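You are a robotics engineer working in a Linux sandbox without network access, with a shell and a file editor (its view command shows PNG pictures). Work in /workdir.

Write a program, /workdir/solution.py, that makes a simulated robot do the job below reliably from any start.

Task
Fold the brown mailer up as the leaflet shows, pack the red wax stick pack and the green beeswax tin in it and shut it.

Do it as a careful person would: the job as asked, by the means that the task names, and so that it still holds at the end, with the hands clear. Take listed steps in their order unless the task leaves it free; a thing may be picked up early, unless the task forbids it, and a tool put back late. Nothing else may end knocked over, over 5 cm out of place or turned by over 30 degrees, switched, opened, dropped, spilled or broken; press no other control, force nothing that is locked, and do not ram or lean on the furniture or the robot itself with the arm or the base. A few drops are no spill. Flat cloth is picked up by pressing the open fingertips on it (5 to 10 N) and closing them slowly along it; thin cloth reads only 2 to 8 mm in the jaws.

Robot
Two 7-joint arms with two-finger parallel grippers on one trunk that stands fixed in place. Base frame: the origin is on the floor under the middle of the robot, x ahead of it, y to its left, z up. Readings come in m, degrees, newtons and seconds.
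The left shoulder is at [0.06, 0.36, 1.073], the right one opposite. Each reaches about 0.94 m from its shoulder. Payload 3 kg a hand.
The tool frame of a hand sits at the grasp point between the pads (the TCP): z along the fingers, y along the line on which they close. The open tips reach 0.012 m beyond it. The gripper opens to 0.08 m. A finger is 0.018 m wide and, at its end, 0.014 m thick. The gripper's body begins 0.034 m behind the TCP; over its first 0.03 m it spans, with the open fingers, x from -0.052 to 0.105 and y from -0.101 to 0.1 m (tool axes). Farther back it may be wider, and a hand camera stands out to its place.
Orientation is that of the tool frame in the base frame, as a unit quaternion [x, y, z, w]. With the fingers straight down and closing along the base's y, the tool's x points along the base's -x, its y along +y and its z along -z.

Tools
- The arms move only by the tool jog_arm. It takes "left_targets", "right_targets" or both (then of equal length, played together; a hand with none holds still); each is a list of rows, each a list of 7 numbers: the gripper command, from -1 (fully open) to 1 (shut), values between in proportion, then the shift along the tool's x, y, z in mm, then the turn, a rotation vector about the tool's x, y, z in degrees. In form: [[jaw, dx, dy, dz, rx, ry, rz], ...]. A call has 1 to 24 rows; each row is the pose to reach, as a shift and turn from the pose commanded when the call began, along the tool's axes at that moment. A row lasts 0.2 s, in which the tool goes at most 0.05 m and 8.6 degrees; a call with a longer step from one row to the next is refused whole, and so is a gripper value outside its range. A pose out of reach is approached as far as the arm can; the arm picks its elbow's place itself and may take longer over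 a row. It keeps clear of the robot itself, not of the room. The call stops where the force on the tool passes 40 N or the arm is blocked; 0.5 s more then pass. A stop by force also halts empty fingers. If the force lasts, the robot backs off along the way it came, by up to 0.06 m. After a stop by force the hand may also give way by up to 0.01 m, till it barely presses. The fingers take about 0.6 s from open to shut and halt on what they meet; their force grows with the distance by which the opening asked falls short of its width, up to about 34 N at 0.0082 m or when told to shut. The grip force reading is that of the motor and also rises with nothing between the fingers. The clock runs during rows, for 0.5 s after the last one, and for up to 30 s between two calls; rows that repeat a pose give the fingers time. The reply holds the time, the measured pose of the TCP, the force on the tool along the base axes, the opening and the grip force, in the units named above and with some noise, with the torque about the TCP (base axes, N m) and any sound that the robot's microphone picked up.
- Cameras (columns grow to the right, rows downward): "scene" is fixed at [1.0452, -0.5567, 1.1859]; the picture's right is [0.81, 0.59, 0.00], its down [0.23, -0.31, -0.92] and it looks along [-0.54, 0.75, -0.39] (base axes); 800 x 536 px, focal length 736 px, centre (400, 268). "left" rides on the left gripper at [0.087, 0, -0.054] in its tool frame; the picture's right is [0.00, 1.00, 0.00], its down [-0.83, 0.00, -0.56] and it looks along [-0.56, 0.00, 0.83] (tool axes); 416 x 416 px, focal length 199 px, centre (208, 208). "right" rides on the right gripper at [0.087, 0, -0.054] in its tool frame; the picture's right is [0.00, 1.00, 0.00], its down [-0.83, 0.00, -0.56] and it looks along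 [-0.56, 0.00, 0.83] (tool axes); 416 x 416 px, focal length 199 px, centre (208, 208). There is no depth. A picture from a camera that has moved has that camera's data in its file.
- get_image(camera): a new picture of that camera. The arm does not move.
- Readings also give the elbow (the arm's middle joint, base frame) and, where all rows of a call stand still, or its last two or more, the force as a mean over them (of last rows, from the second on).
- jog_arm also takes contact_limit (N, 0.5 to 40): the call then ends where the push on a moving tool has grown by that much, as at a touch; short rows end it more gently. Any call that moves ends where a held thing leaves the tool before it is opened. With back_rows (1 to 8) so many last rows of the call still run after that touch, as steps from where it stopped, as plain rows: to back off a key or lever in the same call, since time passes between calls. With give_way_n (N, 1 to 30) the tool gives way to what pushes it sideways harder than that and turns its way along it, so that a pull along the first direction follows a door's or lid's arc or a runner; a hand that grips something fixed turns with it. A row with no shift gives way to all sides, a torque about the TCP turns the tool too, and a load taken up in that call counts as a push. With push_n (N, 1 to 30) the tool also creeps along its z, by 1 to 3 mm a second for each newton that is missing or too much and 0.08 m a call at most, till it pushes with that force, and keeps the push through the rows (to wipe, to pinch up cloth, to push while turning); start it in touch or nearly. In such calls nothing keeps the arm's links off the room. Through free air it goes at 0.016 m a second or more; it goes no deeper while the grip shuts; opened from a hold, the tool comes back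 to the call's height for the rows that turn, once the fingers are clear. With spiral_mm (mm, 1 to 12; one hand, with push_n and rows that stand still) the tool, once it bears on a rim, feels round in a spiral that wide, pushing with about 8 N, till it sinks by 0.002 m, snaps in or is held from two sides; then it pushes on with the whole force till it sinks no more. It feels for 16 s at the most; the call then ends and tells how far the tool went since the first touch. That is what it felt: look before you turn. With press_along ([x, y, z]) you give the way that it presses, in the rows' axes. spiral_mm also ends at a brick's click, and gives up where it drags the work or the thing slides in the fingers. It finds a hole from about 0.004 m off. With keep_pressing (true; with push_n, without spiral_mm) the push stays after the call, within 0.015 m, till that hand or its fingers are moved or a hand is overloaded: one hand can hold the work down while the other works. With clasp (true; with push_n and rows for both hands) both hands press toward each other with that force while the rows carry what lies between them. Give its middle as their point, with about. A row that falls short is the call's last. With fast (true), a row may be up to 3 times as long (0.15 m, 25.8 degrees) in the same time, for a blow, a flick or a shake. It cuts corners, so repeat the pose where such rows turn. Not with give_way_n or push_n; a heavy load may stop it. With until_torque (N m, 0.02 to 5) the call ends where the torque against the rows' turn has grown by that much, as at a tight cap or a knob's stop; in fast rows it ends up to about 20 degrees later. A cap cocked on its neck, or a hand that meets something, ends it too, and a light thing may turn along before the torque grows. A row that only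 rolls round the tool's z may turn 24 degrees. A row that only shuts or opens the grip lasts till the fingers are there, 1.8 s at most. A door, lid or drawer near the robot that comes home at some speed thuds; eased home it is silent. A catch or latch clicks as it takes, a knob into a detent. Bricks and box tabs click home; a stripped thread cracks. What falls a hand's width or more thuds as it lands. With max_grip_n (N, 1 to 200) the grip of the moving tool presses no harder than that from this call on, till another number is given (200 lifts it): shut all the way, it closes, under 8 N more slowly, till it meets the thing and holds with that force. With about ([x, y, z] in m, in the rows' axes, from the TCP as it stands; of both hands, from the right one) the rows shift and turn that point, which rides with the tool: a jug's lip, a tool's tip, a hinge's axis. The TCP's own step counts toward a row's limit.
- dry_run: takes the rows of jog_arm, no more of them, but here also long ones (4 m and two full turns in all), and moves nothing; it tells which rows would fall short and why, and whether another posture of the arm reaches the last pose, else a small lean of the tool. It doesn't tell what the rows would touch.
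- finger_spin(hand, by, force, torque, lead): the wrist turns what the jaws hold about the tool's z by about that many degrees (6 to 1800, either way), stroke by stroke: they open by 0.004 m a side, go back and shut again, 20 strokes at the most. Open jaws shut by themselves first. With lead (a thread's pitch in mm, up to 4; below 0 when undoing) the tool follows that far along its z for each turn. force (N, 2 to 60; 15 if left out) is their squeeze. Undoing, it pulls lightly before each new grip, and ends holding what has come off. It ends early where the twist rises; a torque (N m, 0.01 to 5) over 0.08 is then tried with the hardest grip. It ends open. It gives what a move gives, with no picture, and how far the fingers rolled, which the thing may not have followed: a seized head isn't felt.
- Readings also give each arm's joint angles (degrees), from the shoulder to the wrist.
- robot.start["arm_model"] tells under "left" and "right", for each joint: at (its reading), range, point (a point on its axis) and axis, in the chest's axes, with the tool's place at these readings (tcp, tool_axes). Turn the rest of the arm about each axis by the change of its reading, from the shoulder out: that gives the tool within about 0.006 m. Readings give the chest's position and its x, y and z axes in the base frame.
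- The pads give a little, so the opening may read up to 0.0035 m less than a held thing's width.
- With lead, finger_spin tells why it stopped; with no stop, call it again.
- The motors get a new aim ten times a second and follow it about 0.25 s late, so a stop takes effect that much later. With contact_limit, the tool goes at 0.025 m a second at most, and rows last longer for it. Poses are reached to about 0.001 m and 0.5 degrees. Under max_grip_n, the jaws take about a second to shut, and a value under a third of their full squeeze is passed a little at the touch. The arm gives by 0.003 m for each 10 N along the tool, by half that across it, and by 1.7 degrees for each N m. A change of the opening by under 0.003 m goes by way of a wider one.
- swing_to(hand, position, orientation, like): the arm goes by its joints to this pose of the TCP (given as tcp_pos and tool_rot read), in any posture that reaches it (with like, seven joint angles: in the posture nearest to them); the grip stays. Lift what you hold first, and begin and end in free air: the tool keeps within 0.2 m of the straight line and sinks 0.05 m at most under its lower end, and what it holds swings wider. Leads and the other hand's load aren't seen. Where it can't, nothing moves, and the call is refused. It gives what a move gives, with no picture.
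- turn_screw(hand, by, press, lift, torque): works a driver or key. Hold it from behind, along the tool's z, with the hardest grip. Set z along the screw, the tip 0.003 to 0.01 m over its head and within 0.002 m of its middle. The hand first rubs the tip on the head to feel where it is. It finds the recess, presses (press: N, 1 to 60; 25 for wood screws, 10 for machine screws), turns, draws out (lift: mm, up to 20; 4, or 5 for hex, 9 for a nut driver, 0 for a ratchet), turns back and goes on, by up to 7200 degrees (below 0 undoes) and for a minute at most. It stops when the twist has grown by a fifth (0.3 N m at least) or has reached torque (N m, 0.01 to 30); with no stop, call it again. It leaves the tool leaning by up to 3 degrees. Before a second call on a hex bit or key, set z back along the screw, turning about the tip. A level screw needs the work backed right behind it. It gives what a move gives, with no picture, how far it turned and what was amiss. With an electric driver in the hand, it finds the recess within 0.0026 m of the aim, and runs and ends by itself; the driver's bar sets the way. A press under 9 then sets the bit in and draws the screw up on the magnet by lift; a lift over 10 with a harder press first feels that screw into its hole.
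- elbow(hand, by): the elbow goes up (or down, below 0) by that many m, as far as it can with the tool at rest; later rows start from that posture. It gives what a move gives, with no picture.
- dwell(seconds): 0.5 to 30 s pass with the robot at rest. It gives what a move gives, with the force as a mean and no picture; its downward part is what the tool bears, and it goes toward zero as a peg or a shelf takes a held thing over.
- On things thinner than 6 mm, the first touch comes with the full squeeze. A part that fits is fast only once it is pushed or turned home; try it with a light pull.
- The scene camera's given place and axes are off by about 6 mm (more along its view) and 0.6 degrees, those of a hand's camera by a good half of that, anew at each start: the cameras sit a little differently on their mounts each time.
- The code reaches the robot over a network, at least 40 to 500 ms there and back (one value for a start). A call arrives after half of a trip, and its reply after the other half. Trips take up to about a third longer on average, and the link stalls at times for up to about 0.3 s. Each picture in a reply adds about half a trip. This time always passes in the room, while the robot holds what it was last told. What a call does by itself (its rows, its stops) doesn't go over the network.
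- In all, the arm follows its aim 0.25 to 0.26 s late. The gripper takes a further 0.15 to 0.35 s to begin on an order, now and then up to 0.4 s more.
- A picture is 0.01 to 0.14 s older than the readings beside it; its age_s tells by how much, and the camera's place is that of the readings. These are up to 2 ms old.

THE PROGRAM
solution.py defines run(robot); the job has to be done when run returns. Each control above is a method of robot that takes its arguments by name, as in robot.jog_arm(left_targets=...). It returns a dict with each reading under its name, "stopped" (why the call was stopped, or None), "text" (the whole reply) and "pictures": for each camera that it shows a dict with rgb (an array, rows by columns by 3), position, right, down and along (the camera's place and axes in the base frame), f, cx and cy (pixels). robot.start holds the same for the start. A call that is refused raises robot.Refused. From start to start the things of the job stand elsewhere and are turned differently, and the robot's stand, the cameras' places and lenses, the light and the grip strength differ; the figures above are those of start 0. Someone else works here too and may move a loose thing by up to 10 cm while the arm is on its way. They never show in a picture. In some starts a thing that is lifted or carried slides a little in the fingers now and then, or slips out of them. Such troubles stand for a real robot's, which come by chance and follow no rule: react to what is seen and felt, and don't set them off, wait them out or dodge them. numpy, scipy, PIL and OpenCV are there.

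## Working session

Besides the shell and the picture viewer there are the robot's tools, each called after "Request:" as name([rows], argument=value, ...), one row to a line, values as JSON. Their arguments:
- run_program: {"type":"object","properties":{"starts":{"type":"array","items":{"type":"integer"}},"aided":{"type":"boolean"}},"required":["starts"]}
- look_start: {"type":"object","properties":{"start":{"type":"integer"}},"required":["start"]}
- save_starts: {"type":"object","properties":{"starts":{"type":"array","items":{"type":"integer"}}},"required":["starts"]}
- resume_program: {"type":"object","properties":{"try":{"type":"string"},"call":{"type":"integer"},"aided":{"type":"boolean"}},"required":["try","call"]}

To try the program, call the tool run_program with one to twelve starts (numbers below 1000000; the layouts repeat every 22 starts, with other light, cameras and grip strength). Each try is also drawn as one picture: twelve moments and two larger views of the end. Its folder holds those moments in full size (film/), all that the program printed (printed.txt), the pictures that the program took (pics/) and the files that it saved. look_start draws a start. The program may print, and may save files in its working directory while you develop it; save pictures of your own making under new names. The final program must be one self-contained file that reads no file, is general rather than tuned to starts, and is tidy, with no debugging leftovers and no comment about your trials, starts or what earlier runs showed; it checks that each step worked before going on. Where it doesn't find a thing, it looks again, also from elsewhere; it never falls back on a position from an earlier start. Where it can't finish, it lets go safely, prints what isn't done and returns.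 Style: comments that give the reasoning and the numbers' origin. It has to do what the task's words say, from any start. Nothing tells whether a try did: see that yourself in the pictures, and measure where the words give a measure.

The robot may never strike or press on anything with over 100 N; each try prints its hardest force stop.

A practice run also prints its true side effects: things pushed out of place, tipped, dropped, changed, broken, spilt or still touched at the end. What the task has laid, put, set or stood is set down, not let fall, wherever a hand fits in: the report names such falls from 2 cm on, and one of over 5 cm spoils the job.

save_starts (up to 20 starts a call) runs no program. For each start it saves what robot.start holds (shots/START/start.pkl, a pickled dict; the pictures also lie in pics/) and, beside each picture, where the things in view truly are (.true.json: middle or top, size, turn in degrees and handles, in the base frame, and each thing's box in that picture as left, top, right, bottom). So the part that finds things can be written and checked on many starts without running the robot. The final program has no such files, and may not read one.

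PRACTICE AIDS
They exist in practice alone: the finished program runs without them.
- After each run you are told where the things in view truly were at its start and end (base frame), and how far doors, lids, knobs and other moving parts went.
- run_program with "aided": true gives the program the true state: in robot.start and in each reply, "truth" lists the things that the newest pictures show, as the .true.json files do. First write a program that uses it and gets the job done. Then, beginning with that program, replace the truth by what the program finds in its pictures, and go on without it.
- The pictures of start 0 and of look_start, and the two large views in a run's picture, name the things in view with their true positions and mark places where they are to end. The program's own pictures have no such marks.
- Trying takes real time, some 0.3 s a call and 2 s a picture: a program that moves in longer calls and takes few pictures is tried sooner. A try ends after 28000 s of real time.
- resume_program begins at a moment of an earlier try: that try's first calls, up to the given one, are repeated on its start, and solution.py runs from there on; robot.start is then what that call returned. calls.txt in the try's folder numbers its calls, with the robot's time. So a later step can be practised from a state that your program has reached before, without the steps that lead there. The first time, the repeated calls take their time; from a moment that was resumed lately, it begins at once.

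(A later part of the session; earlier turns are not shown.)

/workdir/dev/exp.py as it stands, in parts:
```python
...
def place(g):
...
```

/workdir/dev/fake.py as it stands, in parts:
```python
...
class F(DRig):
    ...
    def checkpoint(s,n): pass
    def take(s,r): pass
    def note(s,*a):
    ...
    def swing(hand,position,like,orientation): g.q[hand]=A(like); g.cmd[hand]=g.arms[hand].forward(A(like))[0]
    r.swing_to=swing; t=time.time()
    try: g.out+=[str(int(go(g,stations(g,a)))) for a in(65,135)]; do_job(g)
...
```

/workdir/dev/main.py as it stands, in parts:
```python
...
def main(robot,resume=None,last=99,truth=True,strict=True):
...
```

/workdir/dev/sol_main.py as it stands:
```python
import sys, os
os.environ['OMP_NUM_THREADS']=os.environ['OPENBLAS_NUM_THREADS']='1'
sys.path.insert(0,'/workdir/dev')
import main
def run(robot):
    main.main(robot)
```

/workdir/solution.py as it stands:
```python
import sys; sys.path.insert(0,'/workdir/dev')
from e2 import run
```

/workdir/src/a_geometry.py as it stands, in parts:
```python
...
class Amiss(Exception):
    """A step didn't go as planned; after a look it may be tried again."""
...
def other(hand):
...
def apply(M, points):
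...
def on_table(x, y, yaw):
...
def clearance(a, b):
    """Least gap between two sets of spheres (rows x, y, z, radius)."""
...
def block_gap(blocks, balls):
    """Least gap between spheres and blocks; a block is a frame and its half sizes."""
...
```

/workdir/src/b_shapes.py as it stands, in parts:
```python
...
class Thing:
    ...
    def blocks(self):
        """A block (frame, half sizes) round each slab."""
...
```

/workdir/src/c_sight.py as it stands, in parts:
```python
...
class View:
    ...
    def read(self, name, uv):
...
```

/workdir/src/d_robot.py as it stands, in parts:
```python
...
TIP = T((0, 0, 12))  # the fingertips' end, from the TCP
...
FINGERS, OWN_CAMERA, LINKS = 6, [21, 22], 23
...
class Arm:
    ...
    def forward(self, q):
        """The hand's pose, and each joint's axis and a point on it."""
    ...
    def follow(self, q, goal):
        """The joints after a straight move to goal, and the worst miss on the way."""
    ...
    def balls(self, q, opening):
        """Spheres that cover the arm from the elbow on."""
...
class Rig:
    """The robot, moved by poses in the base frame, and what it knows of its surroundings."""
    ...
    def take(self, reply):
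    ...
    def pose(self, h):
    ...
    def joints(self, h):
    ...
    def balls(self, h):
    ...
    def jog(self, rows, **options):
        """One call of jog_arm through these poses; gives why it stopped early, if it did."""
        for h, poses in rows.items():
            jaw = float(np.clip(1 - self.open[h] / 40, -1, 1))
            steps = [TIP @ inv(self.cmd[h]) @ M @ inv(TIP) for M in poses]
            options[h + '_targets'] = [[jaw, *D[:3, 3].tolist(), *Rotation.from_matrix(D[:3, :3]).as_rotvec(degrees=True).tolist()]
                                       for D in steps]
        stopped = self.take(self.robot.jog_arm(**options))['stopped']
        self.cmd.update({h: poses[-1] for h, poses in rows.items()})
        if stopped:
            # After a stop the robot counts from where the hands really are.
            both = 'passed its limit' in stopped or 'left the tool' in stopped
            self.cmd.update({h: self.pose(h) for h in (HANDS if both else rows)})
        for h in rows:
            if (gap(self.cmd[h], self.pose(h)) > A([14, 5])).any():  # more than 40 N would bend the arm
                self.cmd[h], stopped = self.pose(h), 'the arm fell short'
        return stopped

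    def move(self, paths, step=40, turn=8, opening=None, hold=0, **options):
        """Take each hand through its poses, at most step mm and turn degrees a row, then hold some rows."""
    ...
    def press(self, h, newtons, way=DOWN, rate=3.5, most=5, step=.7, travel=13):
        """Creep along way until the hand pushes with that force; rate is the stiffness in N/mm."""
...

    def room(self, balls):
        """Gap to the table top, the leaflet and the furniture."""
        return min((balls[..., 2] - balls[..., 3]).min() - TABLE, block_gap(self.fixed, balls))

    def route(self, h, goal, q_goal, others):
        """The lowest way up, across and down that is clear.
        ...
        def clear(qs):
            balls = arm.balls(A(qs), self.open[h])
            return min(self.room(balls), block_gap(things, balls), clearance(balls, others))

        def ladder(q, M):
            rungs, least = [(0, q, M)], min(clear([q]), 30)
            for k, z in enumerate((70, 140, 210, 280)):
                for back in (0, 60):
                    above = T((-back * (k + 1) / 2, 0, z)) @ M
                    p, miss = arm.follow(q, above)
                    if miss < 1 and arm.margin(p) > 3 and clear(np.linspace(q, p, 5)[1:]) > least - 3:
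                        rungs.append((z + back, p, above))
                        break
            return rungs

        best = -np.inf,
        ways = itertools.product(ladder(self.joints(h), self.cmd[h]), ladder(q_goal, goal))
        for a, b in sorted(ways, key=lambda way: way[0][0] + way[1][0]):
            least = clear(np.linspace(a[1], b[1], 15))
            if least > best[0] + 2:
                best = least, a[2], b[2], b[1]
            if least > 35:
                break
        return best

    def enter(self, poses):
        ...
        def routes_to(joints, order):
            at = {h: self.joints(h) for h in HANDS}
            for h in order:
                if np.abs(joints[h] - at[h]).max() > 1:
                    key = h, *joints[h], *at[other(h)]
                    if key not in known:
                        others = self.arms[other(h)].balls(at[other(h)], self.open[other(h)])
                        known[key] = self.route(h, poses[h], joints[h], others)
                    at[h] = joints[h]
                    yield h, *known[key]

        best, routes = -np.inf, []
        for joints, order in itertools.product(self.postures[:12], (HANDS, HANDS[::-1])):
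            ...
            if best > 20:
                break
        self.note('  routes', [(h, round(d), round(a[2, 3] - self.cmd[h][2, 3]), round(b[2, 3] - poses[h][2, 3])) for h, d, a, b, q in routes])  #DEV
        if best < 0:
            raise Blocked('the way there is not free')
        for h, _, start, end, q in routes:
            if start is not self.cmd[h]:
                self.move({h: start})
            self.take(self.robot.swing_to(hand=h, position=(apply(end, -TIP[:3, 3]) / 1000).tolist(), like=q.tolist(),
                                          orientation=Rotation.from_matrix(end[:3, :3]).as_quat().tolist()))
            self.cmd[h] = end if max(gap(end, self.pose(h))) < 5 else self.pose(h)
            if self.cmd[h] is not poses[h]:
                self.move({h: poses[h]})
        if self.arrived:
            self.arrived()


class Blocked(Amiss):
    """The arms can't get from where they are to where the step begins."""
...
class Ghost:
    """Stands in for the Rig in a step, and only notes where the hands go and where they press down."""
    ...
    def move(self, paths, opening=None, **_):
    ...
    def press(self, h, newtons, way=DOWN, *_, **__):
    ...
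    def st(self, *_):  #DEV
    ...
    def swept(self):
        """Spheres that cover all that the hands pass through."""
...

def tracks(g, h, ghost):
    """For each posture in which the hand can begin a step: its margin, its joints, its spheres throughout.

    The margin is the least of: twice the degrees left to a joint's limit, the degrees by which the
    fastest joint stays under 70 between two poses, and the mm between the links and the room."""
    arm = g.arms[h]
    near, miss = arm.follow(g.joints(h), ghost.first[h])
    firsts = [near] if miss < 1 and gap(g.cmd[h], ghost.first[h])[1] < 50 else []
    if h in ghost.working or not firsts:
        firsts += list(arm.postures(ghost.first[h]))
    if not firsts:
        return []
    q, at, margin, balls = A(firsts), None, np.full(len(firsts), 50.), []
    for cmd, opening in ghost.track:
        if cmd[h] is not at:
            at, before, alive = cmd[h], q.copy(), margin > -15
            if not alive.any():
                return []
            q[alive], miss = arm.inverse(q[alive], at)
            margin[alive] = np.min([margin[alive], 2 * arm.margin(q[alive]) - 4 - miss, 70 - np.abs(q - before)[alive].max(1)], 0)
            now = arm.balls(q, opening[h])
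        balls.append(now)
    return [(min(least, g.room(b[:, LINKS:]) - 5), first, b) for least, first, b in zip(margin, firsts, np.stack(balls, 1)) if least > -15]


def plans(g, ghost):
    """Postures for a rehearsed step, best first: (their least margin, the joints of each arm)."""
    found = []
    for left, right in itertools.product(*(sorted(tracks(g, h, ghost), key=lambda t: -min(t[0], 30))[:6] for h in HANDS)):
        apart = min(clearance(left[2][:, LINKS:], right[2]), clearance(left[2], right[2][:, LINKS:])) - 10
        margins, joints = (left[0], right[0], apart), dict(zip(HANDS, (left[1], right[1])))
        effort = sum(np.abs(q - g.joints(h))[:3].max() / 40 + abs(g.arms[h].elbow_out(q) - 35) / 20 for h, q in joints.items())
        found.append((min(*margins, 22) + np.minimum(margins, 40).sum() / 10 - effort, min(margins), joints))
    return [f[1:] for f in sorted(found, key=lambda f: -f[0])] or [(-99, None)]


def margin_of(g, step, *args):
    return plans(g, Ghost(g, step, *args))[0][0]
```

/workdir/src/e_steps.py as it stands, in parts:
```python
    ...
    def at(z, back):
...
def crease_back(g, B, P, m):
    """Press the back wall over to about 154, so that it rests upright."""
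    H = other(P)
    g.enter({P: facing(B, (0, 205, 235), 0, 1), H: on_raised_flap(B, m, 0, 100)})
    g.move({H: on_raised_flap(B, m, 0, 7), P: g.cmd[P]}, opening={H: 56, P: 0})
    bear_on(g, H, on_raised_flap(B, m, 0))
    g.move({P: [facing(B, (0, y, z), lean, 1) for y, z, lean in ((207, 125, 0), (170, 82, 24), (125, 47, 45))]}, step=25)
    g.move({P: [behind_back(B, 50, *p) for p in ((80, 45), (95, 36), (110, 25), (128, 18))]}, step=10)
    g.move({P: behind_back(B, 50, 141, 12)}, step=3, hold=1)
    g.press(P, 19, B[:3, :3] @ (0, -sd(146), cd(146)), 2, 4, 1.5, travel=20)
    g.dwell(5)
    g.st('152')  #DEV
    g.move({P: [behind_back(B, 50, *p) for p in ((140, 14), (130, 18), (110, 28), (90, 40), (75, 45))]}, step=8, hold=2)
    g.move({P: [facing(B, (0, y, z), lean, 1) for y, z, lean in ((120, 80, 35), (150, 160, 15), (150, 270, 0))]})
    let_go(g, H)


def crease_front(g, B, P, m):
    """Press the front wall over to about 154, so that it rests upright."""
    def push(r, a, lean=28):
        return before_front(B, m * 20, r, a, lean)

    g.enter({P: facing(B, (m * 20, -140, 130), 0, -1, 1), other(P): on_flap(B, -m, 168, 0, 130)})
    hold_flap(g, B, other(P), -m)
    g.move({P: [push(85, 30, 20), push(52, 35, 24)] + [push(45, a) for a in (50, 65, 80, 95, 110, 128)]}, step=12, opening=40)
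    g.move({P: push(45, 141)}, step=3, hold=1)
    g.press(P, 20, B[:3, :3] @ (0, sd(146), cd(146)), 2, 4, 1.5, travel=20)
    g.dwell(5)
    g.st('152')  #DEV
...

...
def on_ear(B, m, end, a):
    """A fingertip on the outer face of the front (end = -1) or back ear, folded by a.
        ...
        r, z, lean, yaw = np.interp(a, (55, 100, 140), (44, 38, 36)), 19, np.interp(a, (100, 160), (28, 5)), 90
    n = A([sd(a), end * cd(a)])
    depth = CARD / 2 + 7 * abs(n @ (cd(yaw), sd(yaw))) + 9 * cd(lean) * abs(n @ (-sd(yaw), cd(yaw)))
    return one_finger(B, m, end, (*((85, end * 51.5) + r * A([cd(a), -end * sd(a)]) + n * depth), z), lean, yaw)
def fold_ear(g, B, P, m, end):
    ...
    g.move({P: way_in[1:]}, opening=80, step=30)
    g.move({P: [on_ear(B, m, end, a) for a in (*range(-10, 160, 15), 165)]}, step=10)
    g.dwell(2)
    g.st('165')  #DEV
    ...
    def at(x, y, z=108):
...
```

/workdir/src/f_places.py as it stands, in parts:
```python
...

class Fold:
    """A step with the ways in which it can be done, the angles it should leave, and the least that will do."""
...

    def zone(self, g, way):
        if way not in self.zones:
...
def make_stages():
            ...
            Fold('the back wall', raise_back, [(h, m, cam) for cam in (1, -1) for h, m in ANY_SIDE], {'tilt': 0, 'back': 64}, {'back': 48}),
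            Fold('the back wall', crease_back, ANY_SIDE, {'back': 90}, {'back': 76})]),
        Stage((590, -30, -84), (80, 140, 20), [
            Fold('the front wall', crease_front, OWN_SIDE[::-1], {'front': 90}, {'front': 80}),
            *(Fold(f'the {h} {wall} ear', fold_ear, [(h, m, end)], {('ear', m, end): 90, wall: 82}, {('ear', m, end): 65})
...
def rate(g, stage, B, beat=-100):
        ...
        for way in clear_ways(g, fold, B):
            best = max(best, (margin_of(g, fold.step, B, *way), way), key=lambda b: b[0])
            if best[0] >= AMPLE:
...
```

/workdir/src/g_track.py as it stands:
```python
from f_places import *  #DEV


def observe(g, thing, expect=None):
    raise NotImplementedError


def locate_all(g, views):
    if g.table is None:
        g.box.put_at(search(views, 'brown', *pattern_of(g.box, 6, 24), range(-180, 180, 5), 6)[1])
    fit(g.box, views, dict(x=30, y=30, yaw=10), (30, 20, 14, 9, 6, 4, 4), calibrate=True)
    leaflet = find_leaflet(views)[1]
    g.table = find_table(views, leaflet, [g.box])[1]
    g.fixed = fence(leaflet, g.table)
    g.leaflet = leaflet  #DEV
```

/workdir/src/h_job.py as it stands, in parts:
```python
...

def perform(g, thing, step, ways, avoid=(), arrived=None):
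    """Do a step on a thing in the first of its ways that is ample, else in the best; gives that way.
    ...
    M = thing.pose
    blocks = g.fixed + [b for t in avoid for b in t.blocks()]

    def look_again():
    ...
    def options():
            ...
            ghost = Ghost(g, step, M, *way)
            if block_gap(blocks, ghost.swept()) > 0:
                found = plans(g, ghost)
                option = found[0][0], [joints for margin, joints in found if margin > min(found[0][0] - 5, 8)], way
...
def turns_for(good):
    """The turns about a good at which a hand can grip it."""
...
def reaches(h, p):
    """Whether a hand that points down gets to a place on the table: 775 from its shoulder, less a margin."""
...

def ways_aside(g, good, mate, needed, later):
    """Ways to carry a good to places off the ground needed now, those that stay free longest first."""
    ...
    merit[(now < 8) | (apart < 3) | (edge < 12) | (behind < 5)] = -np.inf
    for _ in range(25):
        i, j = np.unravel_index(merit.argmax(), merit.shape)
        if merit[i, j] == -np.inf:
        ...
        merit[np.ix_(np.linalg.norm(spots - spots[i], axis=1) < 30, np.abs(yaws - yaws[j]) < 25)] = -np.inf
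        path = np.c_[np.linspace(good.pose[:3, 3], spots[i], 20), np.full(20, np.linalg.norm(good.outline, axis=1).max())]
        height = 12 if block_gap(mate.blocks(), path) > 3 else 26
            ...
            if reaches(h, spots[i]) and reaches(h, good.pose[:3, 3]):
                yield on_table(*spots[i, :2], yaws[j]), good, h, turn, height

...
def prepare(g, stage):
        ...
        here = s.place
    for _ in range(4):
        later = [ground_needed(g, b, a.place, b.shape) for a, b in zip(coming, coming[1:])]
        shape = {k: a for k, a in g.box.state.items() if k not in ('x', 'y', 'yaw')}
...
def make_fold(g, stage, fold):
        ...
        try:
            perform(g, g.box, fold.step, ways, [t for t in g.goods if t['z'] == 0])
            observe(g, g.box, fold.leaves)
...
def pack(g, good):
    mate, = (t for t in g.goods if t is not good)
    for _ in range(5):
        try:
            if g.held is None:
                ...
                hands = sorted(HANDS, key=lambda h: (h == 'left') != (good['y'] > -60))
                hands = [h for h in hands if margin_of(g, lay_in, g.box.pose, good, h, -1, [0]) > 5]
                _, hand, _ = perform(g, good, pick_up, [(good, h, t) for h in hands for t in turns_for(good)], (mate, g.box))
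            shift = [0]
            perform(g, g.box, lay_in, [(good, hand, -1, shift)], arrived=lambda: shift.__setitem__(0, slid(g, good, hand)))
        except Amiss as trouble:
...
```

```bash
cd /workdir; cat runs/076*/log.txt | cut -c1-500
```

```text
[ -9.5  75.5  43.4  58.1 -16.9  59.9 -92.9]
28
every row is in reach
None [-22.2  53.6  37.3 106.8 -12.4  14.7 -56.6] (np.float64(1.2291035368296637), np.float64(0.3523580076554419)) ["right joints allow a turn about the tool's z of: [220.0, -180.0]"]
None [ 19.8  38.9   4.  124.9  16.  -12.3 -15.2] (np.float64(0.9466353776257486), np.float64(0.2403703972804205)) ["right joints allow a turn about the tool's z of: [280.0, -360.0]"]
None [ 24.9  40.6   1.  120.9  17.8 -10.  -13.8] (np.float64(0.9666511346568707), np.float64(0.2403703972804205)) ["right joints allow a turn about the tool's z of: [190.0, -280.0]"]
```

```bash
cd /workdir; cp dev/sol_main.py solution.py; python3 - <<'E'
import re
def sub(path,a,b,n=1):
    s=open(path).read(); assert s.count(a)>=1,(path,a); open(path,'w').write(s.replace(a,b) if n==0 else s.replace(a,b,n))
D='src/d_robot.py'
sub(D,"""            return min(self.room(balls), block_gap(things, balls), clearance(balls, others))

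        def ladder(q, M):
            rungs, least = [(0, q, M)], min(clear([q]), 30)""","""            return A([self.room(balls), block_gap(things, balls), clearance(balls, others)])

        def ladder(q, M):
            rungs, least = [(0, q, M)], np.minimum(clear([q]), 30)""")
sub(D,"clear(np.linspace(q, p, 5)[1:]) > least - 3:","(clear(np.linspace(q, p, 5)[1:]) > least - 3).all():")
sub(D,"least = clear(np.linspace(a[1], b[1], 15))","least = clear(np.linspace(a[1], b[1], 15)).min()")
sub(D,"""                        known[key] = self.route(h, poses[h], joints[h], others)
""","""                        known[key] = self.route(h, poses[h], joints[h], others)
                        if np.abs(joints[other(h)] - at[other(h)]).max() > 1:  # the other arm may still stand at the goal
                            apart = clearance(self.arms[h].balls(joints[h], self.open[h]), others)
                            known[key] = min(known[key][0], apart - 5), *known[key][1:]
""")
sub(D,"""            self.take(self.robot.swing_to(hand=h, position=(apply(end, -TIP[:3, 3]) / 1000).tolist(), like=q.tolist(),
                                          orientation=Rotation.from_matrix(end[:3, :3]).as_quat().tolist()))
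            self.cmd[h] = end if max(gap(end, self.pose(h))) < 5 else self.pose(h)
""","""            self.swing(h, q, end)
""")
sub(D,"""    def room(self, balls):""",'''    def swing(self, h, q, goal, cuts=3):
        """Take the joints straight to q. The robot lets a swing sink by 50 and stray by 200, so a wide one is cut up."""
        qs = np.linspace(self.joints(h), q, 9)
        poses = self.arms[h].forward(qs)[0]
        p = poses[:, :3, 3]
        if not cuts or (p[:, 2].min() > p[[0, -1], 2].min() - 30 and np.linalg.norm(p - np.linspace(p[0], p[-1], 9), axis=1).max() < 150):
            try:
                reply = self.take(self.robot.swing_to(hand=h, position=(apply(goal, -TIP[:3, 3]) / 1000).tolist(), like=q.tolist(),
                                                      orientation=Rotation.from_matrix(goal[:3, :3]).as_quat().tolist()))
            except self.robot.Refused:
                self.note('  swing refused', qs[0], q)  #DEV
                if not cuts:
                    raise Blocked('the robot finds no way there') from None
            else:
                self.cmd[h] = goal if max(gap(goal, self.pose(h))) < 5 else self.pose(h)
                if reply['stopped']:
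                    raise Amiss(reply['stopped'])
                return
        self.swing(h, qs[4], poses[4], cuts - 1)
        self.swing(h, q, goal, cuts - 1)

    def room(self, balls):''')
sub(D,"'the arm fell short'","'a hand is held back'")
sub(D,"""        for h in rows:
            if (gap(self.cmd[h], self.pose(h)) > A([14, 5])).any():  # more than 40 N would bend the arm
""","""        for h in rows:
            if (gap(self.cmd[h], self.pose(h)) > A([14, 5])).any():  # it takes over 30 N to bend the arm that far
                self.st(f'held back {gap(self.cmd[h], self.pose(h))} {self.joints(h)} {self.last["text"][:80]}')  #DEV
""")
sub(D,"def tracks(g, h, ghost):","def tracks(g, h, ghost, near):")
sub(D,"and the mm between the links and the room.\"\"\"","and the mm between the links and the room or\n    the blocks in `near`.\"\"\"")
sub(D,"""    near, miss = arm.follow(g.joints(h), ghost.first[h])
    firsts = [near] if""","""    direct, miss = arm.follow(g.joints(h), ghost.first[h])
    firsts = [direct] if""")
sub(D,"    return [(min(least, g.room(b[:, LINKS:]) - 5), first, b) for least, first, b in zip(margin, firsts, np.stack(balls, 1)) if least > -15]",
"    return [(min(least, g.room(b[:, LINKS:]) - 5, block_gap(near, b[:, LINKS:]) + 5), first, b)\n            for least, first, b in zip(margin, firsts, np.stack(balls, 1)) if least > -15]")
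sub(D,"def plans(g, ghost):","def plans(g, ghost, near=()):")
sub(D,"tracks(g, h, ghost), key","tracks(g, h, ghost, near), key")
sub(D,"""def margin_of(g, step, *args):
    return plans(g, Ghost(g, step, *args))[0][0]""","""def margin_of(g, near, step, *args):
    return plans(g, Ghost(g, step, *args), near)[0][0]""")
F='src/f_places.py'
sub(F,"""    def zone(self, g, way):""",'''    def near(self, B):
        """The blocks that the arms' links have to keep off, with the mailer at B."""
        return upright_lid(B) if self.step in (crease_front, fold_ear, roll_side, fold_wing) else []

    def zone(self, g, way):''')
sub(F,"""class Fold:""",'''def upright_lid(B):
    return [(B @ T((0, 55, 81)), A([128, 6, 81])), (B @ T((0, 57, 190)), A([72, 8, 26]))]


class Fold:''')
sub(F,"margin_of(g, fold.step, B, *way)","margin_of(g, fold.near(B), fold.step, B, *way)")
H='src/h_job.py'
sub(H,"def perform(g, thing, step, ways, avoid=(), arrived=None):","def perform(g, thing, step, ways, avoid=(), near=(), arrived=None):")
sub(H,"""    blocks = g.fixed + [b for t in avoid for b in t.blocks()]
""","""    blocks = [b for t in avoid for b in t.blocks()]
""")
sub(H,"""            if block_gap(blocks, ghost.swept()) > 0:
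                found = plans(g, ghost)""","""            if block_gap(g.fixed + blocks, ghost.swept()) > 0:
                found = plans(g, ghost, [*blocks, *near])""")
sub(H,"perform(g, g.box, fold.step, ways, [t for t in g.goods if t['z'] == 0])","perform(g, g.box, fold.step, ways, [t for t in g.goods if t['z'] == 0], fold.near(g.box.pose))")
sub(H,"margin_of(g, lay_in, g.box.pose, good, h, -1, [0])","margin_of(g, upright_lid(g.box.pose), lay_in, g.box.pose, good, h, -1, [0])")
sub(H,"[(good, hand, -1, shift)], arrived=","[(good, hand, -1, shift)], near=upright_lid(g.box.pose), arrived=")
sub(H,"""        path = np.c_[np.linspace""","""        there = on_table(*spots[i, :2], yaws[j])
        if not can_fetch(g, good, there):
            continue
        path = np.c_[np.linspace""")
sub(H,"yield on_table(*spots[i, :2], yaws[j]), good, h, turn, height","yield there, good, h, turn, height")
sub(H,"""def ways_aside(""",'''def can_fetch(g, good, M):
    """Whether a hand will get at a good that lies at M, once the open box stands at its last place."""
    B = g.stages[-1].place
    box = upright_lid(B) + [(B @ T((0, 0, 32)), A([90, 53, 32]))]
    ghosts = (Ghost(g, pick_up, M, good, h, turn) for h in HANDS if reaches(h, M[:3, 3]) for turn in turns_for(good))
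    return any(block_gap(g.fixed + box, ghost.swept()) > 5 and plans(g, ghost, box)[0][0] > 10 for ghost in ghosts)


def ways_aside(''')
sub(H,"""    for _ in range(25):
        i, j = np.unravel""","""    for _ in range(25 if merit.size else 0):
        i, j = np.unravel""")
sub(H,"""    for _ in range(4):
        ways = sorted(fold.ways""","""    for _ in range(5):
        ways = sorted(fold.ways""")
E='src/e_steps.py'
sub(E,"g.press(P, 19, B","g.press(P, 16, B")
sub(E,"g.press(P, 20, B","g.press(P, 17, B")
sub(E,"about 154, so that it rests upright","about 149, so that it rests at 87",0)
sub(E,"""    g.move({P: [on_ear(B, m, end, a) for a in (*range(-10, 160, 15), 165)]}, step=10)
""","""    g.move({P: [on_ear(B, m, end, a) for a in range(-10, 81, 15)]}, step=10)
    g.st('80')  #DEV
    g.move({P: [on_ear(B, m, end, a) for a in (*range(95, 160, 15), 165)]}, step=6, contact_limit=8)
""")
sub(E,"""    It stays low: a higher push would tip the wall and dig the ear's corner into the flap.\"\"\"""","""    It stays low: a higher push would tip the wall and dig the ear's corner into the flap. It rises
    a little before 96, where that corner crosses the slot in the base.\"\"\"""")
sub(E,"""    n = A([sd(a), end * cd(a)])
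""","""    n, z = A([sd(a), end * cd(a)]), z + np.interp(a, (65, 100), (-1, 2))
""")
sub(F,"{'back': 90}, {'back': 76}","{'back': 87}, {'back': 76}")
sub(F,"{'front': 90}, {'front': 80}","{'front': 87}, {'front': 78}")
sub('dev/fake.py',"    r.swing_to=swing;","    r.swing_to=lambda **k: swing(**k) or {'stopped':None};")
sub('dev/fake.py',"def take(s,r): pass","def take(s,r): return r")
E
dev/F 0 2 3 4 5 6 7 8 9 10 12 15 16 18 19 14
```

```text
0 r(38,17,144,38) g(15,15,25,117)** sqwa16* lain14 lain14 fowi14 fowi14  29s
2 g(45,12,476,15)** foea14* lain14 lain14 fowi14 fowi14  32s
3 r(54,13,211,66) g(20,13,37,37)** foea18 lain14 lain14 fowi14 fowi14  28s
4 r(78,66,27,33) g(19,19,28,149)* raba14* foea19 lain14 lain14 fowi14 fowi14  32s
TROUBLE the beeswax tin is out of reach
5 r(13,13,135,15) Stop('there is no room to set the goods aside')  43s
TROUBLE the mailer is out of reach
6 r(22,22,27,32) g(17,17,24,117)* crba19* foea8 !-97* lain14 lain14 fowi14 fowi14  65s
7 r(35,16,130,31) seas16 g(19,19,25,125)** foea19 foea11* lain14 lain14 fowi14 fowi14  44s
8 r(21,21,117,31) seas17 g(108,108,28,29)** foea16 lain14 piup17 lain14 fowi14 fowi14  27s
9 r(21,13,118,68) g(22,14,25,119)** foea15 lain14 lain14 fowi14 fowi14  25s
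10* r(23,23,27,30) g(22,22,153,215)* lain14 lain14 fowi14 fowi14  25s
TROUBLE the mailer is out of reach
12 r(21,21,262,29)** !-41 lain14 lain14 fowi14 fowi14  29s
15 r(21,21,486,55) g(18,10,496,29)** crfr15 foea19 lain14 lain14 fowi14 fowi14  31s
18 g(24,24,450,37)** foea19 lain14 lain14 fowi14 fowi14  24s
TROUBLE the mailer is out of reach
16 r(23,18,93,44) g(28,28,26,117)** !-89 rosi12* lain14 lain14 fowi14 fowi14  54s
19 g(128,66,28,29) r(11,11,13,22)** lain14 lain14 fowi14 fowi14  27s
14 stfr15 r(32,8,80,56) g(22,22,333,79)** crfr16 piup18 lain14 lain14 fowi14 fowi14  21s
```

```bash
cd /workdir; cat solution.py; ls runs | tail -3; grep -n "def swing" -A3 src/d_robot.py
sed -i 's/    main.main(robot)/    main.main(robot, strict=False)/' solution.py; cat solution.py
```

```text
import sys, os
os.environ['OMP_NUM_THREADS']=os.environ['OPENBLAS_NUM_THREADS']='1'
sys.path.insert(0,'/workdir/dev')
import main
def run(robot):
    main.main(robot)
074_start7
075_start7
076_start7
237:    def swing(self, h, q, goal, cuts=3):
238-        """Take the joints straight to q. The robot lets a swing sink by 50 and stray by 200, so a wide one is cut up."""
239-        qs = np.linspace(self.joints(h), q, 9)
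240-        poses = self.arms[h].forward(qs)[0]
import sys, os
os.environ['OMP_NUM_THREADS']=os.environ['OPENBLAS_NUM_THREADS']='1'
sys.path.insert(0,'/workdir/dev')
import main
def run(robot):
    main.main(robot, strict=False)
```

Request:
run_program(starts=[0,2,3,4,7,10,11,13,14,15], aided=true)

```text
start 0: the program ran to its end; ended at 658 s after 409 calls; force stops 0; side effects: none; picture: runs/077_start0/film.png
truly, at the start (base frame, m): brown mailer middle [0.61, -0.049, 0.741], turned -45.0 degrees; red wax stick pack middle [0.448, 0.198, 0.748], turned 38.0 degrees; brown mailer inside top [0.613, -0.046, 0.743], turned -45.0 degrees; green beeswax tin middle [0.338, 0.104, 0.749], turned 146.0 degrees; brown mailer front wall middle [0.552, -0.107, 0.741], turned to 0.0 degrees (shut 90.0, open 0.0); brown mailer left inner wall middle [0.479, 0.083, 0.741], turned to -0.0 degrees (shut 90.0, open 0.0); brown mailer right front ear middle [0.629, -0.182, 0.741], turned to -0.0 degrees (shut 90.0, open 0.0); brown mailer left wall top middle [0.502, 0.059, 0.741], turned to -0.0 degrees (shut 90.0, open 0.0); brown mailer left back ear middle [0.591, 0.084, 0.741], turned to 0.0 degrees (shut 90.0, open 0.0); brown mailer left outer wall middle [0.526, 0.035, 0.741], turned to -0.0 degrees (shut 90.0, open 0.0); brown mailer left lid wing middle [0.655, 0.136, 0.741], turned to 0.0 degrees (shut 90.0, open 0.0); brown mailer left front ear middle [0.477, -0.03, 0.741], turned to -0.0 degrees (shut 90.0, open 0.0); brown mailer right outer wall middle [0.694, -0.133, 0.741], turned to -0.0 degrees (shut 90.0, open 0.0); brown mailer right wall top middle [0.718, -0.157, 0.741], turned to -0.0 degrees (shut 90.0, open 0.0); brown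 mailer right inner wall middle [0.741, -0.181, 0.741], turned to -0.0 degrees (shut 90.0, open 0.0); mailer leaflet middle [0.804, 0.27, 0.887], turned -43.0 degrees
truly, at the end (base frame, m): brown mailer middle [0.622, -0.284, 0.793], turned -33.0 degrees; red wax stick pack middle [0.51, 0.253, 0.748], turned 38.0 degrees; brown mailer inside top [0.623, -0.283, 0.789], turned -33.0 degrees; green beeswax tin middle [0.624, 0.261, 0.749], turned 146.0 degrees; brown mailer left outer wall middle [0.564, -0.211, 0.794], turned to 89.5 degrees (shut 90.0, open 0.0); brown mailer left inner wall middle [0.57, -0.214, 0.794], turned to 93.1 degrees (shut 90.0, open 0.0); brown mailer front wall middle [0.637, -0.261, 0.848], turned to 85.7 degrees (shut 90.0, open 0.0); brown mailer left wall top middle [0.583, -0.187, 0.795], turned to 86.2 degrees (shut 90.0, open 0.0); brown mailer right front ear middle [0.71, -0.306, 0.825], turned to 87.1 degrees (shut 90.0, open 0.0); brown mailer back wall middle [0.639, -0.257, 0.741], turned to 87.9 degrees (shut 90.0, open 0.0); brown mailer left lid wing middle [0.599, -0.136, 0.742], turned to 1.3 degrees (shut 90.0, open 0.0); brown mailer right outer wall middle [0.725, -0.322, 0.794], turned to 51.7 degrees (shut 90.0, open 0.0); brown mailer right back ear middle [0.71, -0.304, 0.764], turned to 88.7 degrees (shut 90.0, open 0.0); brown mailer right inner wall middle [0.739, -0.284, 0.795], turned to 74.4 degrees (shut 90.0, open 0.0); brown mailer lid middle [0.683, -0.189, 0.742], turned to 0.2 degrees (shut 90.0, open 0.0); brown mailer right wall top middle [0.756, -0.309, 0.795], turned to 36.1 degrees (shut 90.0, open 0.0)
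truly, parts that move: brown mailer front wall turns from 90 (shut) to 0 (open) degrees: 0 at the start, 0 to 148.6 on the way, 85.7 at the end; brown mailer left inner wall turns from 90 (shut) to 0 (open) degrees: -0 at the start, -0 to 129.3 on the way, 93.1 at the end; brown mailer right front ear turns from 90 (shut) to 0 (open) degrees: -0 at the start, -27.9 to 160.1 on the way, 87.1 at the end; brown mailer left wall top turns from 90 (shut) to 0 (open) degrees: -0 at the start, -1 to 86.8 on the way, 86.2 at the end; brown mailer left back ear turns from 90 (shut) to 0 (open) degrees: 0 at the start, -33.4 to 157.3 on the way, 89.4 at the end; brown mailer left outer wall turns from 90 (shut) to 0 (open) degrees: -0 at the start, -0.1 to 90.5 on the way, 89.5 at the end; brown mailer left lid wing turns from 90 (shut) to 0 (open) degrees: 0 at the start, 0 to 1.3 on the way, 1.3 at the end; brown mailer left front ear turns from 90 (shut) to 0 (open) degrees: -0 at the start, -27.9 to 163.8 on the way, 89.4 at the end
Trouble: a hand is held back
Trouble: the mailer has moved
Trouble: the mailer is out of reach
Trouble: the mailer is out of reach
Trouble: the mailer is out of reach

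start 2: the program ran to its end; ended at 736 s after 426 calls; force stops 1, the hardest at 40 N; side effects: none; picture: runs/077_start2/film.png
truly, at the start (base frame, m): brown mailer middle [0.564, -0.042, 0.741], turned -26.0 degrees; red wax stick pack middle [0.509, 0.257, 0.748], turned 48.0 degrees; brown mailer inside top [0.565, -0.038, 0.743], turned -26.0 degrees; green beeswax tin middle [0.392, 0.158, 0.749], turned 3.0 degrees; mailer leaflet middle [0.753, 0.262, 0.887], turned -43.0 degrees; brown mailer right front ear middle [0.625, -0.161, 0.741], turned to -0.0 degrees (shut 90.0, open 0.0); brown mailer right wall top middle [0.701, -0.109, 0.741], turned to -0.0 degrees (shut 90.0, open 0.0); brown mailer right outer wall middle [0.671, -0.094, 0.741], turned to -0.0 degrees (shut 90.0, open 0.0); brown mailer right inner wall middle [0.731, -0.123, 0.741], turned to -0.0 degrees (shut 90.0, open 0.0); brown mailer front wall middle [0.528, -0.115, 0.741], turned to 0.0 degrees (shut 90.0, open 0.0); brown mailer right back ear middle [0.696, -0.016, 0.741], turned to 0.0 degrees (shut 90.0, open 0.0); brown mailer back wall middle [0.6, 0.032, 0.741], turned to -0.0 degrees (shut 90.0, open 0.0); brown mailer tuck flap middle [0.668, 0.173, 0.741], turned to -0.0 degrees (shut 90.0, open 0.0); brown mailer left lid wing middle [0.546, 0.148, 0.741], turned to 0.0 degrees (shut 90.0, open 0.0); brown mailer right lid wing middle [0.724, 0.061, 0.741], turned to 0.0 degrees (shut 90.0, open 0.0); brown mailer left front ear middle [0.432, -0.067, 0.741], turned to -0.0 degrees (shut 90.0, open 0.0)
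truly, at the end (base frame, m): brown mailer middle [0.417, -0.08, 0.792], turned -65.0 degrees; red wax stick pack middle [0.509, 0.257, 0.748], turned 48.0 degrees; brown mailer inside top [0.419, -0.079, 0.788], turned -65.0 degrees; green beeswax tin middle [0.416, 0.154, 0.749], turned 4.0 degrees; brown mailer right inner wall middle [0.467, -0.256, 0.785], turned to 0.1 degrees (shut 90.0, open 0.0); brown mailer right wall top middle [0.462, -0.223, 0.787], turned to -0.0 degrees (shut 90.0, open 0.0); brown mailer right outer wall middle [0.458, -0.19, 0.79], turned to -17.9 degrees (shut 90.0, open 0.0); brown mailer right front ear middle [0.474, -0.147, 0.83], turned to 89.7 degrees (shut 90.0, open 0.0); brown mailer front wall middle [0.432, -0.072, 0.852], turned to 83.9 degrees (shut 90.0, open 0.0); brown mailer right back ear middle [0.489, -0.14, 0.764], turned to 89.0 degrees (shut 90.0, open 0.0); brown mailer left wall top middle [0.409, 0.056, 0.803], turned to 38.9 degrees (shut 90.0, open 0.0); brown mailer left inner wall middle [0.429, 0.033, 0.805], turned to 77.9 degrees (shut 90.0, open 0.0); brown mailer left front ear middle [0.402, 0.008, 0.83], turned to 86.8 degrees (shut 90.0, open 0.0); brown mailer left outer wall middle [0.393, 0.028, 0.797], turned to 52.0 degrees (shut 90.0, open 0.0); brown mailer back wall middle [0.455, -0.062, 0.742], turned to 77.6 degrees (shut 90.0, open 0.0); brown mailer right lid wing middle [0.569, -0.118, 0.742], turned to 1.4 degrees (shut 90.0, open 0.0)
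truly, parts that move: brown mailer right front ear turns from 90 (shut) to 0 (open) degrees: -0 at the start, -28.5 to 161 on the way, 89.7 at the end; brown mailer right wall top turns from 90 (shut) to 0 (open) degrees: -0 at the start, -6.7 to 2.5 on the way, -0 at the end; brown mailer right outer wall turns from 90 (shut) to 0 (open) degrees: -0 at the start, -44.7 to 2.7 on the way, -17.9 at the end; brown mailer right inner wall turns from 90 (shut) to 0 (open) degrees: -0 at the start, -5.8 to 2.1 on the way, 0.1 at the end; brown mailer front wall turns from 90 (shut) to 0 (open) degrees: 0 at the start, 0 to 148.8 on the way, 83.9 at the end; brown mailer right back ear turns from 90 (shut) to 0 (open) degrees: 0 at the start, -38.8 to 159.8 on the way, 89 at the end; brown mailer back wall turns from 90 (shut) to 0 (open) degrees: -0 at the start, -0.1 to 151.1 on the way, 77.6 at the end; brown mailer tuck flap turns from 90 (shut) to 0 (open) degrees: -0 at the start, -0 to 1.7 on the way, 1.2 at the end
Trouble: the mailer is out of reach
Trouble: a hand is held back
Trouble: the mailer has moved
Trouble: the mailer is out of reach
Trouble: there was nothing to press on
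Trouble: the mailer is out of reach

start 3: the program ran to its end; ended at 745 s after 592 calls; force stops 2, the hardest at 42 N; side effects: none; picture: runs/077_start3/film.png
truly, at the start (base frame, m): brown mailer middle [0.553, 0.045, 0.741], turned -53.0 degrees; red wax stick pack middle [0.411, 0.261, 0.748], turned 68.0 degrees; brown mailer inside top [0.556, 0.048, 0.743], turned -53.0 degrees; green beeswax tin middle [0.356, 0.145, 0.749], turned 139.0 degrees; brown mailer right front ear middle [0.552, -0.089, 0.741], turned to -0.0 degrees (shut 90.0, open 0.0); brown mailer left lid wing middle [0.624, 0.222, 0.741], turned to 0.0 degrees (shut 90.0, open 0.0); brown mailer left back ear middle [0.554, 0.18, 0.741], turned to 0.0 degrees (shut 90.0, open 0.0); brown mailer front wall middle [0.487, -0.003, 0.741], turned to 0.0 degrees (shut 90.0, open 0.0); brown mailer left inner wall middle [0.442, 0.195, 0.741], turned to -0.0 degrees (shut 90.0, open 0.0); brown mailer right outer wall middle [0.624, -0.05, 0.741], turned to -0.0 degrees (shut 90.0, open 0.0); brown mailer right wall top middle [0.644, -0.078, 0.741], turned to -0.0 degrees (shut 90.0, open 0.0); brown mailer right inner wall middle [0.664, -0.104, 0.741], turned to -0.0 degrees (shut 90.0, open 0.0); brown mailer left wall top middle [0.462, 0.168, 0.741], turned to -0.0 degrees (shut 90.0, open 0.0); brown mailer left outer wall middle [0.482, 0.141, 0.741], turned to -0.0 degrees (shut 90.0, open 0.0); brown mailer right back ear middle [0.682, 0.007, 0.741], turned to 0.0 degrees (shut 90.0, open 0.0); brown mailer lid middle [0.683, 0.142, 0.741], turned to -0.0 degrees (shut 90.0, open 0.0)
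truly, at the end (base frame, m): brown mailer middle [0.599, 0.046, 0.741], turned -75.0 degrees; red wax stick pack middle [0.592, 0.08, 0.751], turned -165.0 degrees; brown mailer inside top [0.603, 0.047, 0.743], turned -75.0 degrees; green beeswax tin middle [0.312, 0.208, 0.749], turned 148.0 degrees; brown mailer left lid wing middle [0.626, 0.156, 0.852], turned to 0.3 degrees (shut 90.0, open 0.0); brown mailer left wall top middle [0.577, 0.129, 0.802], turned to 90.6 degrees (shut 90.0, open 0.0); brown mailer left front ear middle [0.548, 0.121, 0.772], turned to 89.4 degrees (shut 90.0, open 0.0); brown mailer left outer wall middle [0.576, 0.132, 0.772], turned to 89.5 degrees (shut 90.0, open 0.0); brown mailer left inner wall middle [0.578, 0.125, 0.773], turned to 88.7 degrees (shut 90.0, open 0.0); brown mailer tuck flap middle [0.654, 0.061, 0.929], turned to 1.0 degrees (shut 90.0, open 0.0); brown mailer lid middle [0.652, 0.06, 0.852], turned to 0.2 degrees (shut 90.0, open 0.0); brown mailer front wall middle [0.548, 0.033, 0.772], turned to 87.5 degrees (shut 90.0, open 0.0); brown mailer right wall top middle [0.621, -0.036, 0.803], turned to 86.9 degrees (shut 90.0, open 0.0); brown mailer right outer wall middle [0.622, -0.039, 0.772], turned to 89.5 degrees (shut 90.0, open 0.0); brown mailer right lid wing middle [0.678, -0.036, 0.852], turned to 0.2 degrees (shut 90.0, open 0.0)
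truly, parts that move: brown mailer right front ear turns from 90 (shut) to 0 (open) degrees: -0 at the start, -38.1 to 162.4 on the way, 89.4 at the end; brown mailer left lid wing turns from 90 (shut) to 0 (open) degrees: 0 at the start, 0 to 0.4 on the way, 0.3 at the end; brown mailer left back ear turns from 90 (shut) to 0 (open) degrees: 0 at the start, -39 to 157 on the way, 89.4 at the end; brown mailer front wall turns from 90 (shut) to 0 (open) degrees: 0 at the start, 0 to 151.1 on the way, 87.5 at the end; brown mailer left inner wall turns from 90 (shut) to 0 (open) degrees: -0 at the start, -0 to 128.4 on the way, 88.7 at the end; brown mailer right outer wall turns from 90 (shut) to 0 (open) degrees: -0 at the start, -0.3 to 90.5 on the way, 89.5 at the end; brown mailer right wall top turns from 90 (shut) to 0 (open) degrees: -0 at the start, -0.9 to 88.4 on the way, 86.9 at the end; brown mailer right inner wall turns from 90 (shut) to 0 (open) degrees: -0 at the start, -0 to 128.5 on the way, 92.4 at the end
Trouble: the beeswax tin is not in the hand
Trouble: the beeswax tin is out of reach
Trouble: the beeswax tin is out of reach
Trouble: the beeswax tin is out of reach
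Trouble: the beeswax tin is out of reach
Trouble: the beeswax tin is out of reach

start 4: the program ran to its end; ended at 813 s after 424 calls; force stops 0; side effects: kit box right side is still touched; kit box right inner is still touched; picture: runs/077_start4/film.png
truly, at the start (base frame, m): brown mailer middle [0.639, -0.034, 0.741], turned -29.0 degrees; red wax stick pack middle [0.46, 0.215, 0.748], turned 25.0 degrees; brown mailer inside top [0.641, -0.03, 0.743], turned -29.0 degrees; green beeswax tin middle [0.568, 0.247, 0.749], turned -150.0 degrees; brown mailer front wall middle [0.599, -0.105, 0.741], turned to 0.0 degrees (shut 90.0, open 0.0); brown mailer right front ear middle [0.694, -0.157, 0.741], turned to -0.0 degrees (shut 90.0, open 0.0); brown mailer left lid wing middle [0.631, 0.156, 0.741], turned to 0.0 degrees (shut 90.0, open 0.0); brown mailer left front ear middle [0.506, -0.052, 0.741], turned to -0.0 degrees (shut 90.0, open 0.0); brown mailer right outer wall middle [0.743, -0.092, 0.741], turned to -0.0 degrees (shut 90.0, open 0.0); brown mailer right wall top middle [0.773, -0.108, 0.741], turned to -0.0 degrees (shut 90.0, open 0.0); brown mailer left back ear middle [0.584, 0.089, 0.741], turned to 0.0 degrees (shut 90.0, open 0.0); brown mailer right inner wall middle [0.801, -0.124, 0.741], turned to -0.0 degrees (shut 90.0, open 0.0); brown mailer tuck flap middle [0.755, 0.175, 0.741], turned to -0.0 degrees (shut 90.0, open 0.0); brown mailer left outer wall middle [0.535, 0.024, 0.741], turned to -0.0 degrees (shut 90.0, open 0.0); brown mailer lid middle [0.718, 0.108, 0.741], turned to -0.0 degrees (shut 90.0, open 0.0); brown mailer left inner wall middle [0.477, 0.056, 0.741], turned to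 -0.0 degrees (shut 90.0, open 0.0)
truly, at the end (base frame, m): brown mailer middle [0.321, -0.361, 0.921], turned -4.0 degrees; red wax stick pack middle [0.586, 0.352, 0.748], turned 25.0 degrees; green beeswax tin middle [0.673, 0.293, 0.749], turned -150.0 degrees; brown mailer right wall top middle [0.399, -0.306, 0.98], turned to 40.0 degrees (shut 90.0, open 0.0); brown mailer right outer wall middle [0.401, -0.337, 0.97], turned to 84.4 degrees (shut 90.0, open 0.0); brown mailer right inner wall middle [0.378, -0.32, 0.965], turned to 94.7 degrees (shut 90.0, open 0.0); brown mailer front wall middle [0.295, -0.349, 0.977], turned to 84.9 degrees (shut 90.0, open 0.0); brown mailer right lid wing middle [0.424, -0.244, 0.951], turned to 0.2 degrees (shut 90.0, open 0.0); brown mailer lid middle [0.335, -0.238, 0.909], turned to -0.6 degrees (shut 90.0, open 0.0); brown mailer left wall top middle [0.239, -0.298, 0.904], turned to 89.6 degrees (shut 90.0, open 0.0); brown mailer tuck flap middle [0.329, -0.165, 0.931], turned to 0.9 degrees (shut 90.0, open 0.0); brown mailer left lid wing middle [0.245, -0.232, 0.867], turned to 0.3 degrees (shut 90.0, open 0.0)
truly, parts that move: brown mailer front wall turns from 90 (shut) to 0 (open) degrees: 0 at the start, 0 to 149.5 on the way, 84.9 at the end; brown mailer right front ear turns from 90 (shut) to 0 (open) degrees: -0 at the start, -31.6 to 160.9 on the way, 88.5 at the end; brown mailer left lid wing turns from 90 (shut) to 0 (open) degrees: 0 at the start, 0 to 0.5 on the way, 0.3 at the end; brown mailer left front ear turns from 90 (shut) to 0 (open) degrees: -0 at the start, -31.6 to 166 on the way, 89.4 at the end; brown mailer right outer wall turns from 90 (shut) to 0 (open) degrees: -0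 at the start, -0.1 to 90.5 on the way, 84.4 at the end; brown mailer right wall top turns from 90 (shut) to 0 (open) degrees: -0 at the start, -0.9 to 70.5 on the way, 40 at the end; brown mailer left back ear turns from 90 (shut) to 0 (open) degrees: 0 at the start, -44.1 to 157.2 on the way, 89.4 at the end; brown mailer right inner wall turns from 90 (shut) to 0 (open) degrees: -0 at the start, -0.1 to 130.6 on the way, 94.7 at the end
Trouble: a hand is held back
Trouble: the mailer has moved
Trouble: the mailer has moved
Trouble: the mailer is out of reach
Trouble: the mailer is out of reach

start 7: the program ran to its end; ended at 994 s after 539 calls; force stops 0; side effects: none; picture: runs/077_start7/film.png
truly, at the start (base frame, m): brown mailer middle [0.561, -0.073, 0.741], turned -60.0 degrees; red wax stick pack middle [0.399, 0.184, 0.748], turned -32.0 degrees; brown mailer inside top [0.565, -0.071, 0.743], turned -60.0 degrees; green beeswax tin middle [0.325, 0.091, 0.749], turned 64.0 degrees; mailer leaflet middle [0.732, 0.271, 0.887], turned -41.0 degrees; brown mailer right wall top middle [0.638, -0.205, 0.741], turned to -0.0 degrees (shut 90.0, open 0.0); brown mailer right inner wall middle [0.655, -0.233, 0.741], turned to -0.0 degrees (shut 90.0, open 0.0); brown mailer right outer wall middle [0.621, -0.176, 0.741], turned to -0.0 degrees (shut 90.0, open 0.0); brown mailer right front ear middle [0.546, -0.206, 0.741], turned to -0.0 degrees (shut 90.0, open 0.0); brown mailer right back ear middle [0.685, -0.125, 0.741], turned to 0.0 degrees (shut 90.0, open 0.0); brown mailer front wall middle [0.491, -0.114, 0.741], turned to 0.0 degrees (shut 90.0, open 0.0); brown mailer left lid wing middle [0.652, 0.095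, 0.741], turned to 0.0 degrees (shut 90.0, open 0.0); brown mailer back wall middle [0.632, -0.031, 0.741], turned to -0.0 degrees (shut 90.0, open 0.0); brown mailer right lid wing middle [0.752, -0.077, 0.741], turned to 0.0 degrees (shut 90.0, open 0.0); brown mailer left back ear middle [0.577, 0.061, 0.741], turned to 0.0 degrees (shut 90.0, open 0.0); brown mailer left inner wall middle [0.468, 0.088, 0.741], turned to -0.0 degrees (shut 90.0, open 0.0)
truly, at the end (base frame, m): brown mailer right wall top middle [0.602, -0.157, 0.802], turned to 93.2 degrees (shut 90.0, open 0.0); brown mailer right outer wall middle [0.603, -0.16, 0.772], turned to 89.5 degrees (shut 90.0, open 0.0); brown mailer right inner wall middle [0.601, -0.153, 0.772], turned to 86.2 degrees (shut 90.0, open 0.0); brown mailer front wall middle [0.529, -0.089, 0.772], turned to 88.2 degrees (shut 90.0, open 0.0); brown mailer lid middle [0.58, -0.074, 0.8], turned to 92.0 degrees (shut 90.0, open 0.0); mailer leaflet middle [0.732, 0.271, 0.887], turned -41.0 degrees; brown mailer left wall top middle [0.556, 0.007, 0.803], turned to 89.8 degrees (shut 90.0, open 0.0); brown mailer left outer wall middle [0.555, 0.011, 0.772], turned to 89.5 degrees (shut 90.0, open 0.0); brown mailer left inner wall middle [0.557, 0.004, 0.773], turned to 89.6 degrees (shut 90.0, open 0.0)
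truly, parts that move: brown mailer right wall top turns from 90 (shut) to 0 (open) degrees: -0 at the start, -1 to 94.4 on the way, 93.2 at the end; brown mailer right inner wall turns from 90 (shut) to 0 (open) degrees: -0 at the start, -0.3 to 128.7 on the way, 86.2 at the end; brown mailer right outer wall turns from 90 (shut) to 0 (open) degrees: -0 at the start, -0.2 to 90.5 on the way, 89.5 at the end; brown mailer right front ear turns from 90 (shut) to 0 (open) degrees: -0 at the start, -39 to 161.5 on the way, 89.4 at the end; brown mailer right back ear turns from 90 (shut) to 0 (open) degrees: 0 at the start, -30.3 to 157.2 on the way, 89.5 at the end; brown mailer front wall turns from 90 (shut) to 0 (open) degrees: 0 at the start, 0 to 151.3 on the way, 88.2 at the end; brown mailer left lid wing turns from 90 (shut) to 0 (open) degrees: 0 at the start, 0 to 172 on the way, 99.8 at the end; brown mailer back wall turns from 90 (shut) to 0 (open) degrees: -0 at the start, -0 to 149 on the way, 90.6 at the end

start 10: the program ran to its end; ended at 326 s after 180 calls; force stops 1, the hardest at 40 N; side effects: none; picture: runs/077_start10/film.png
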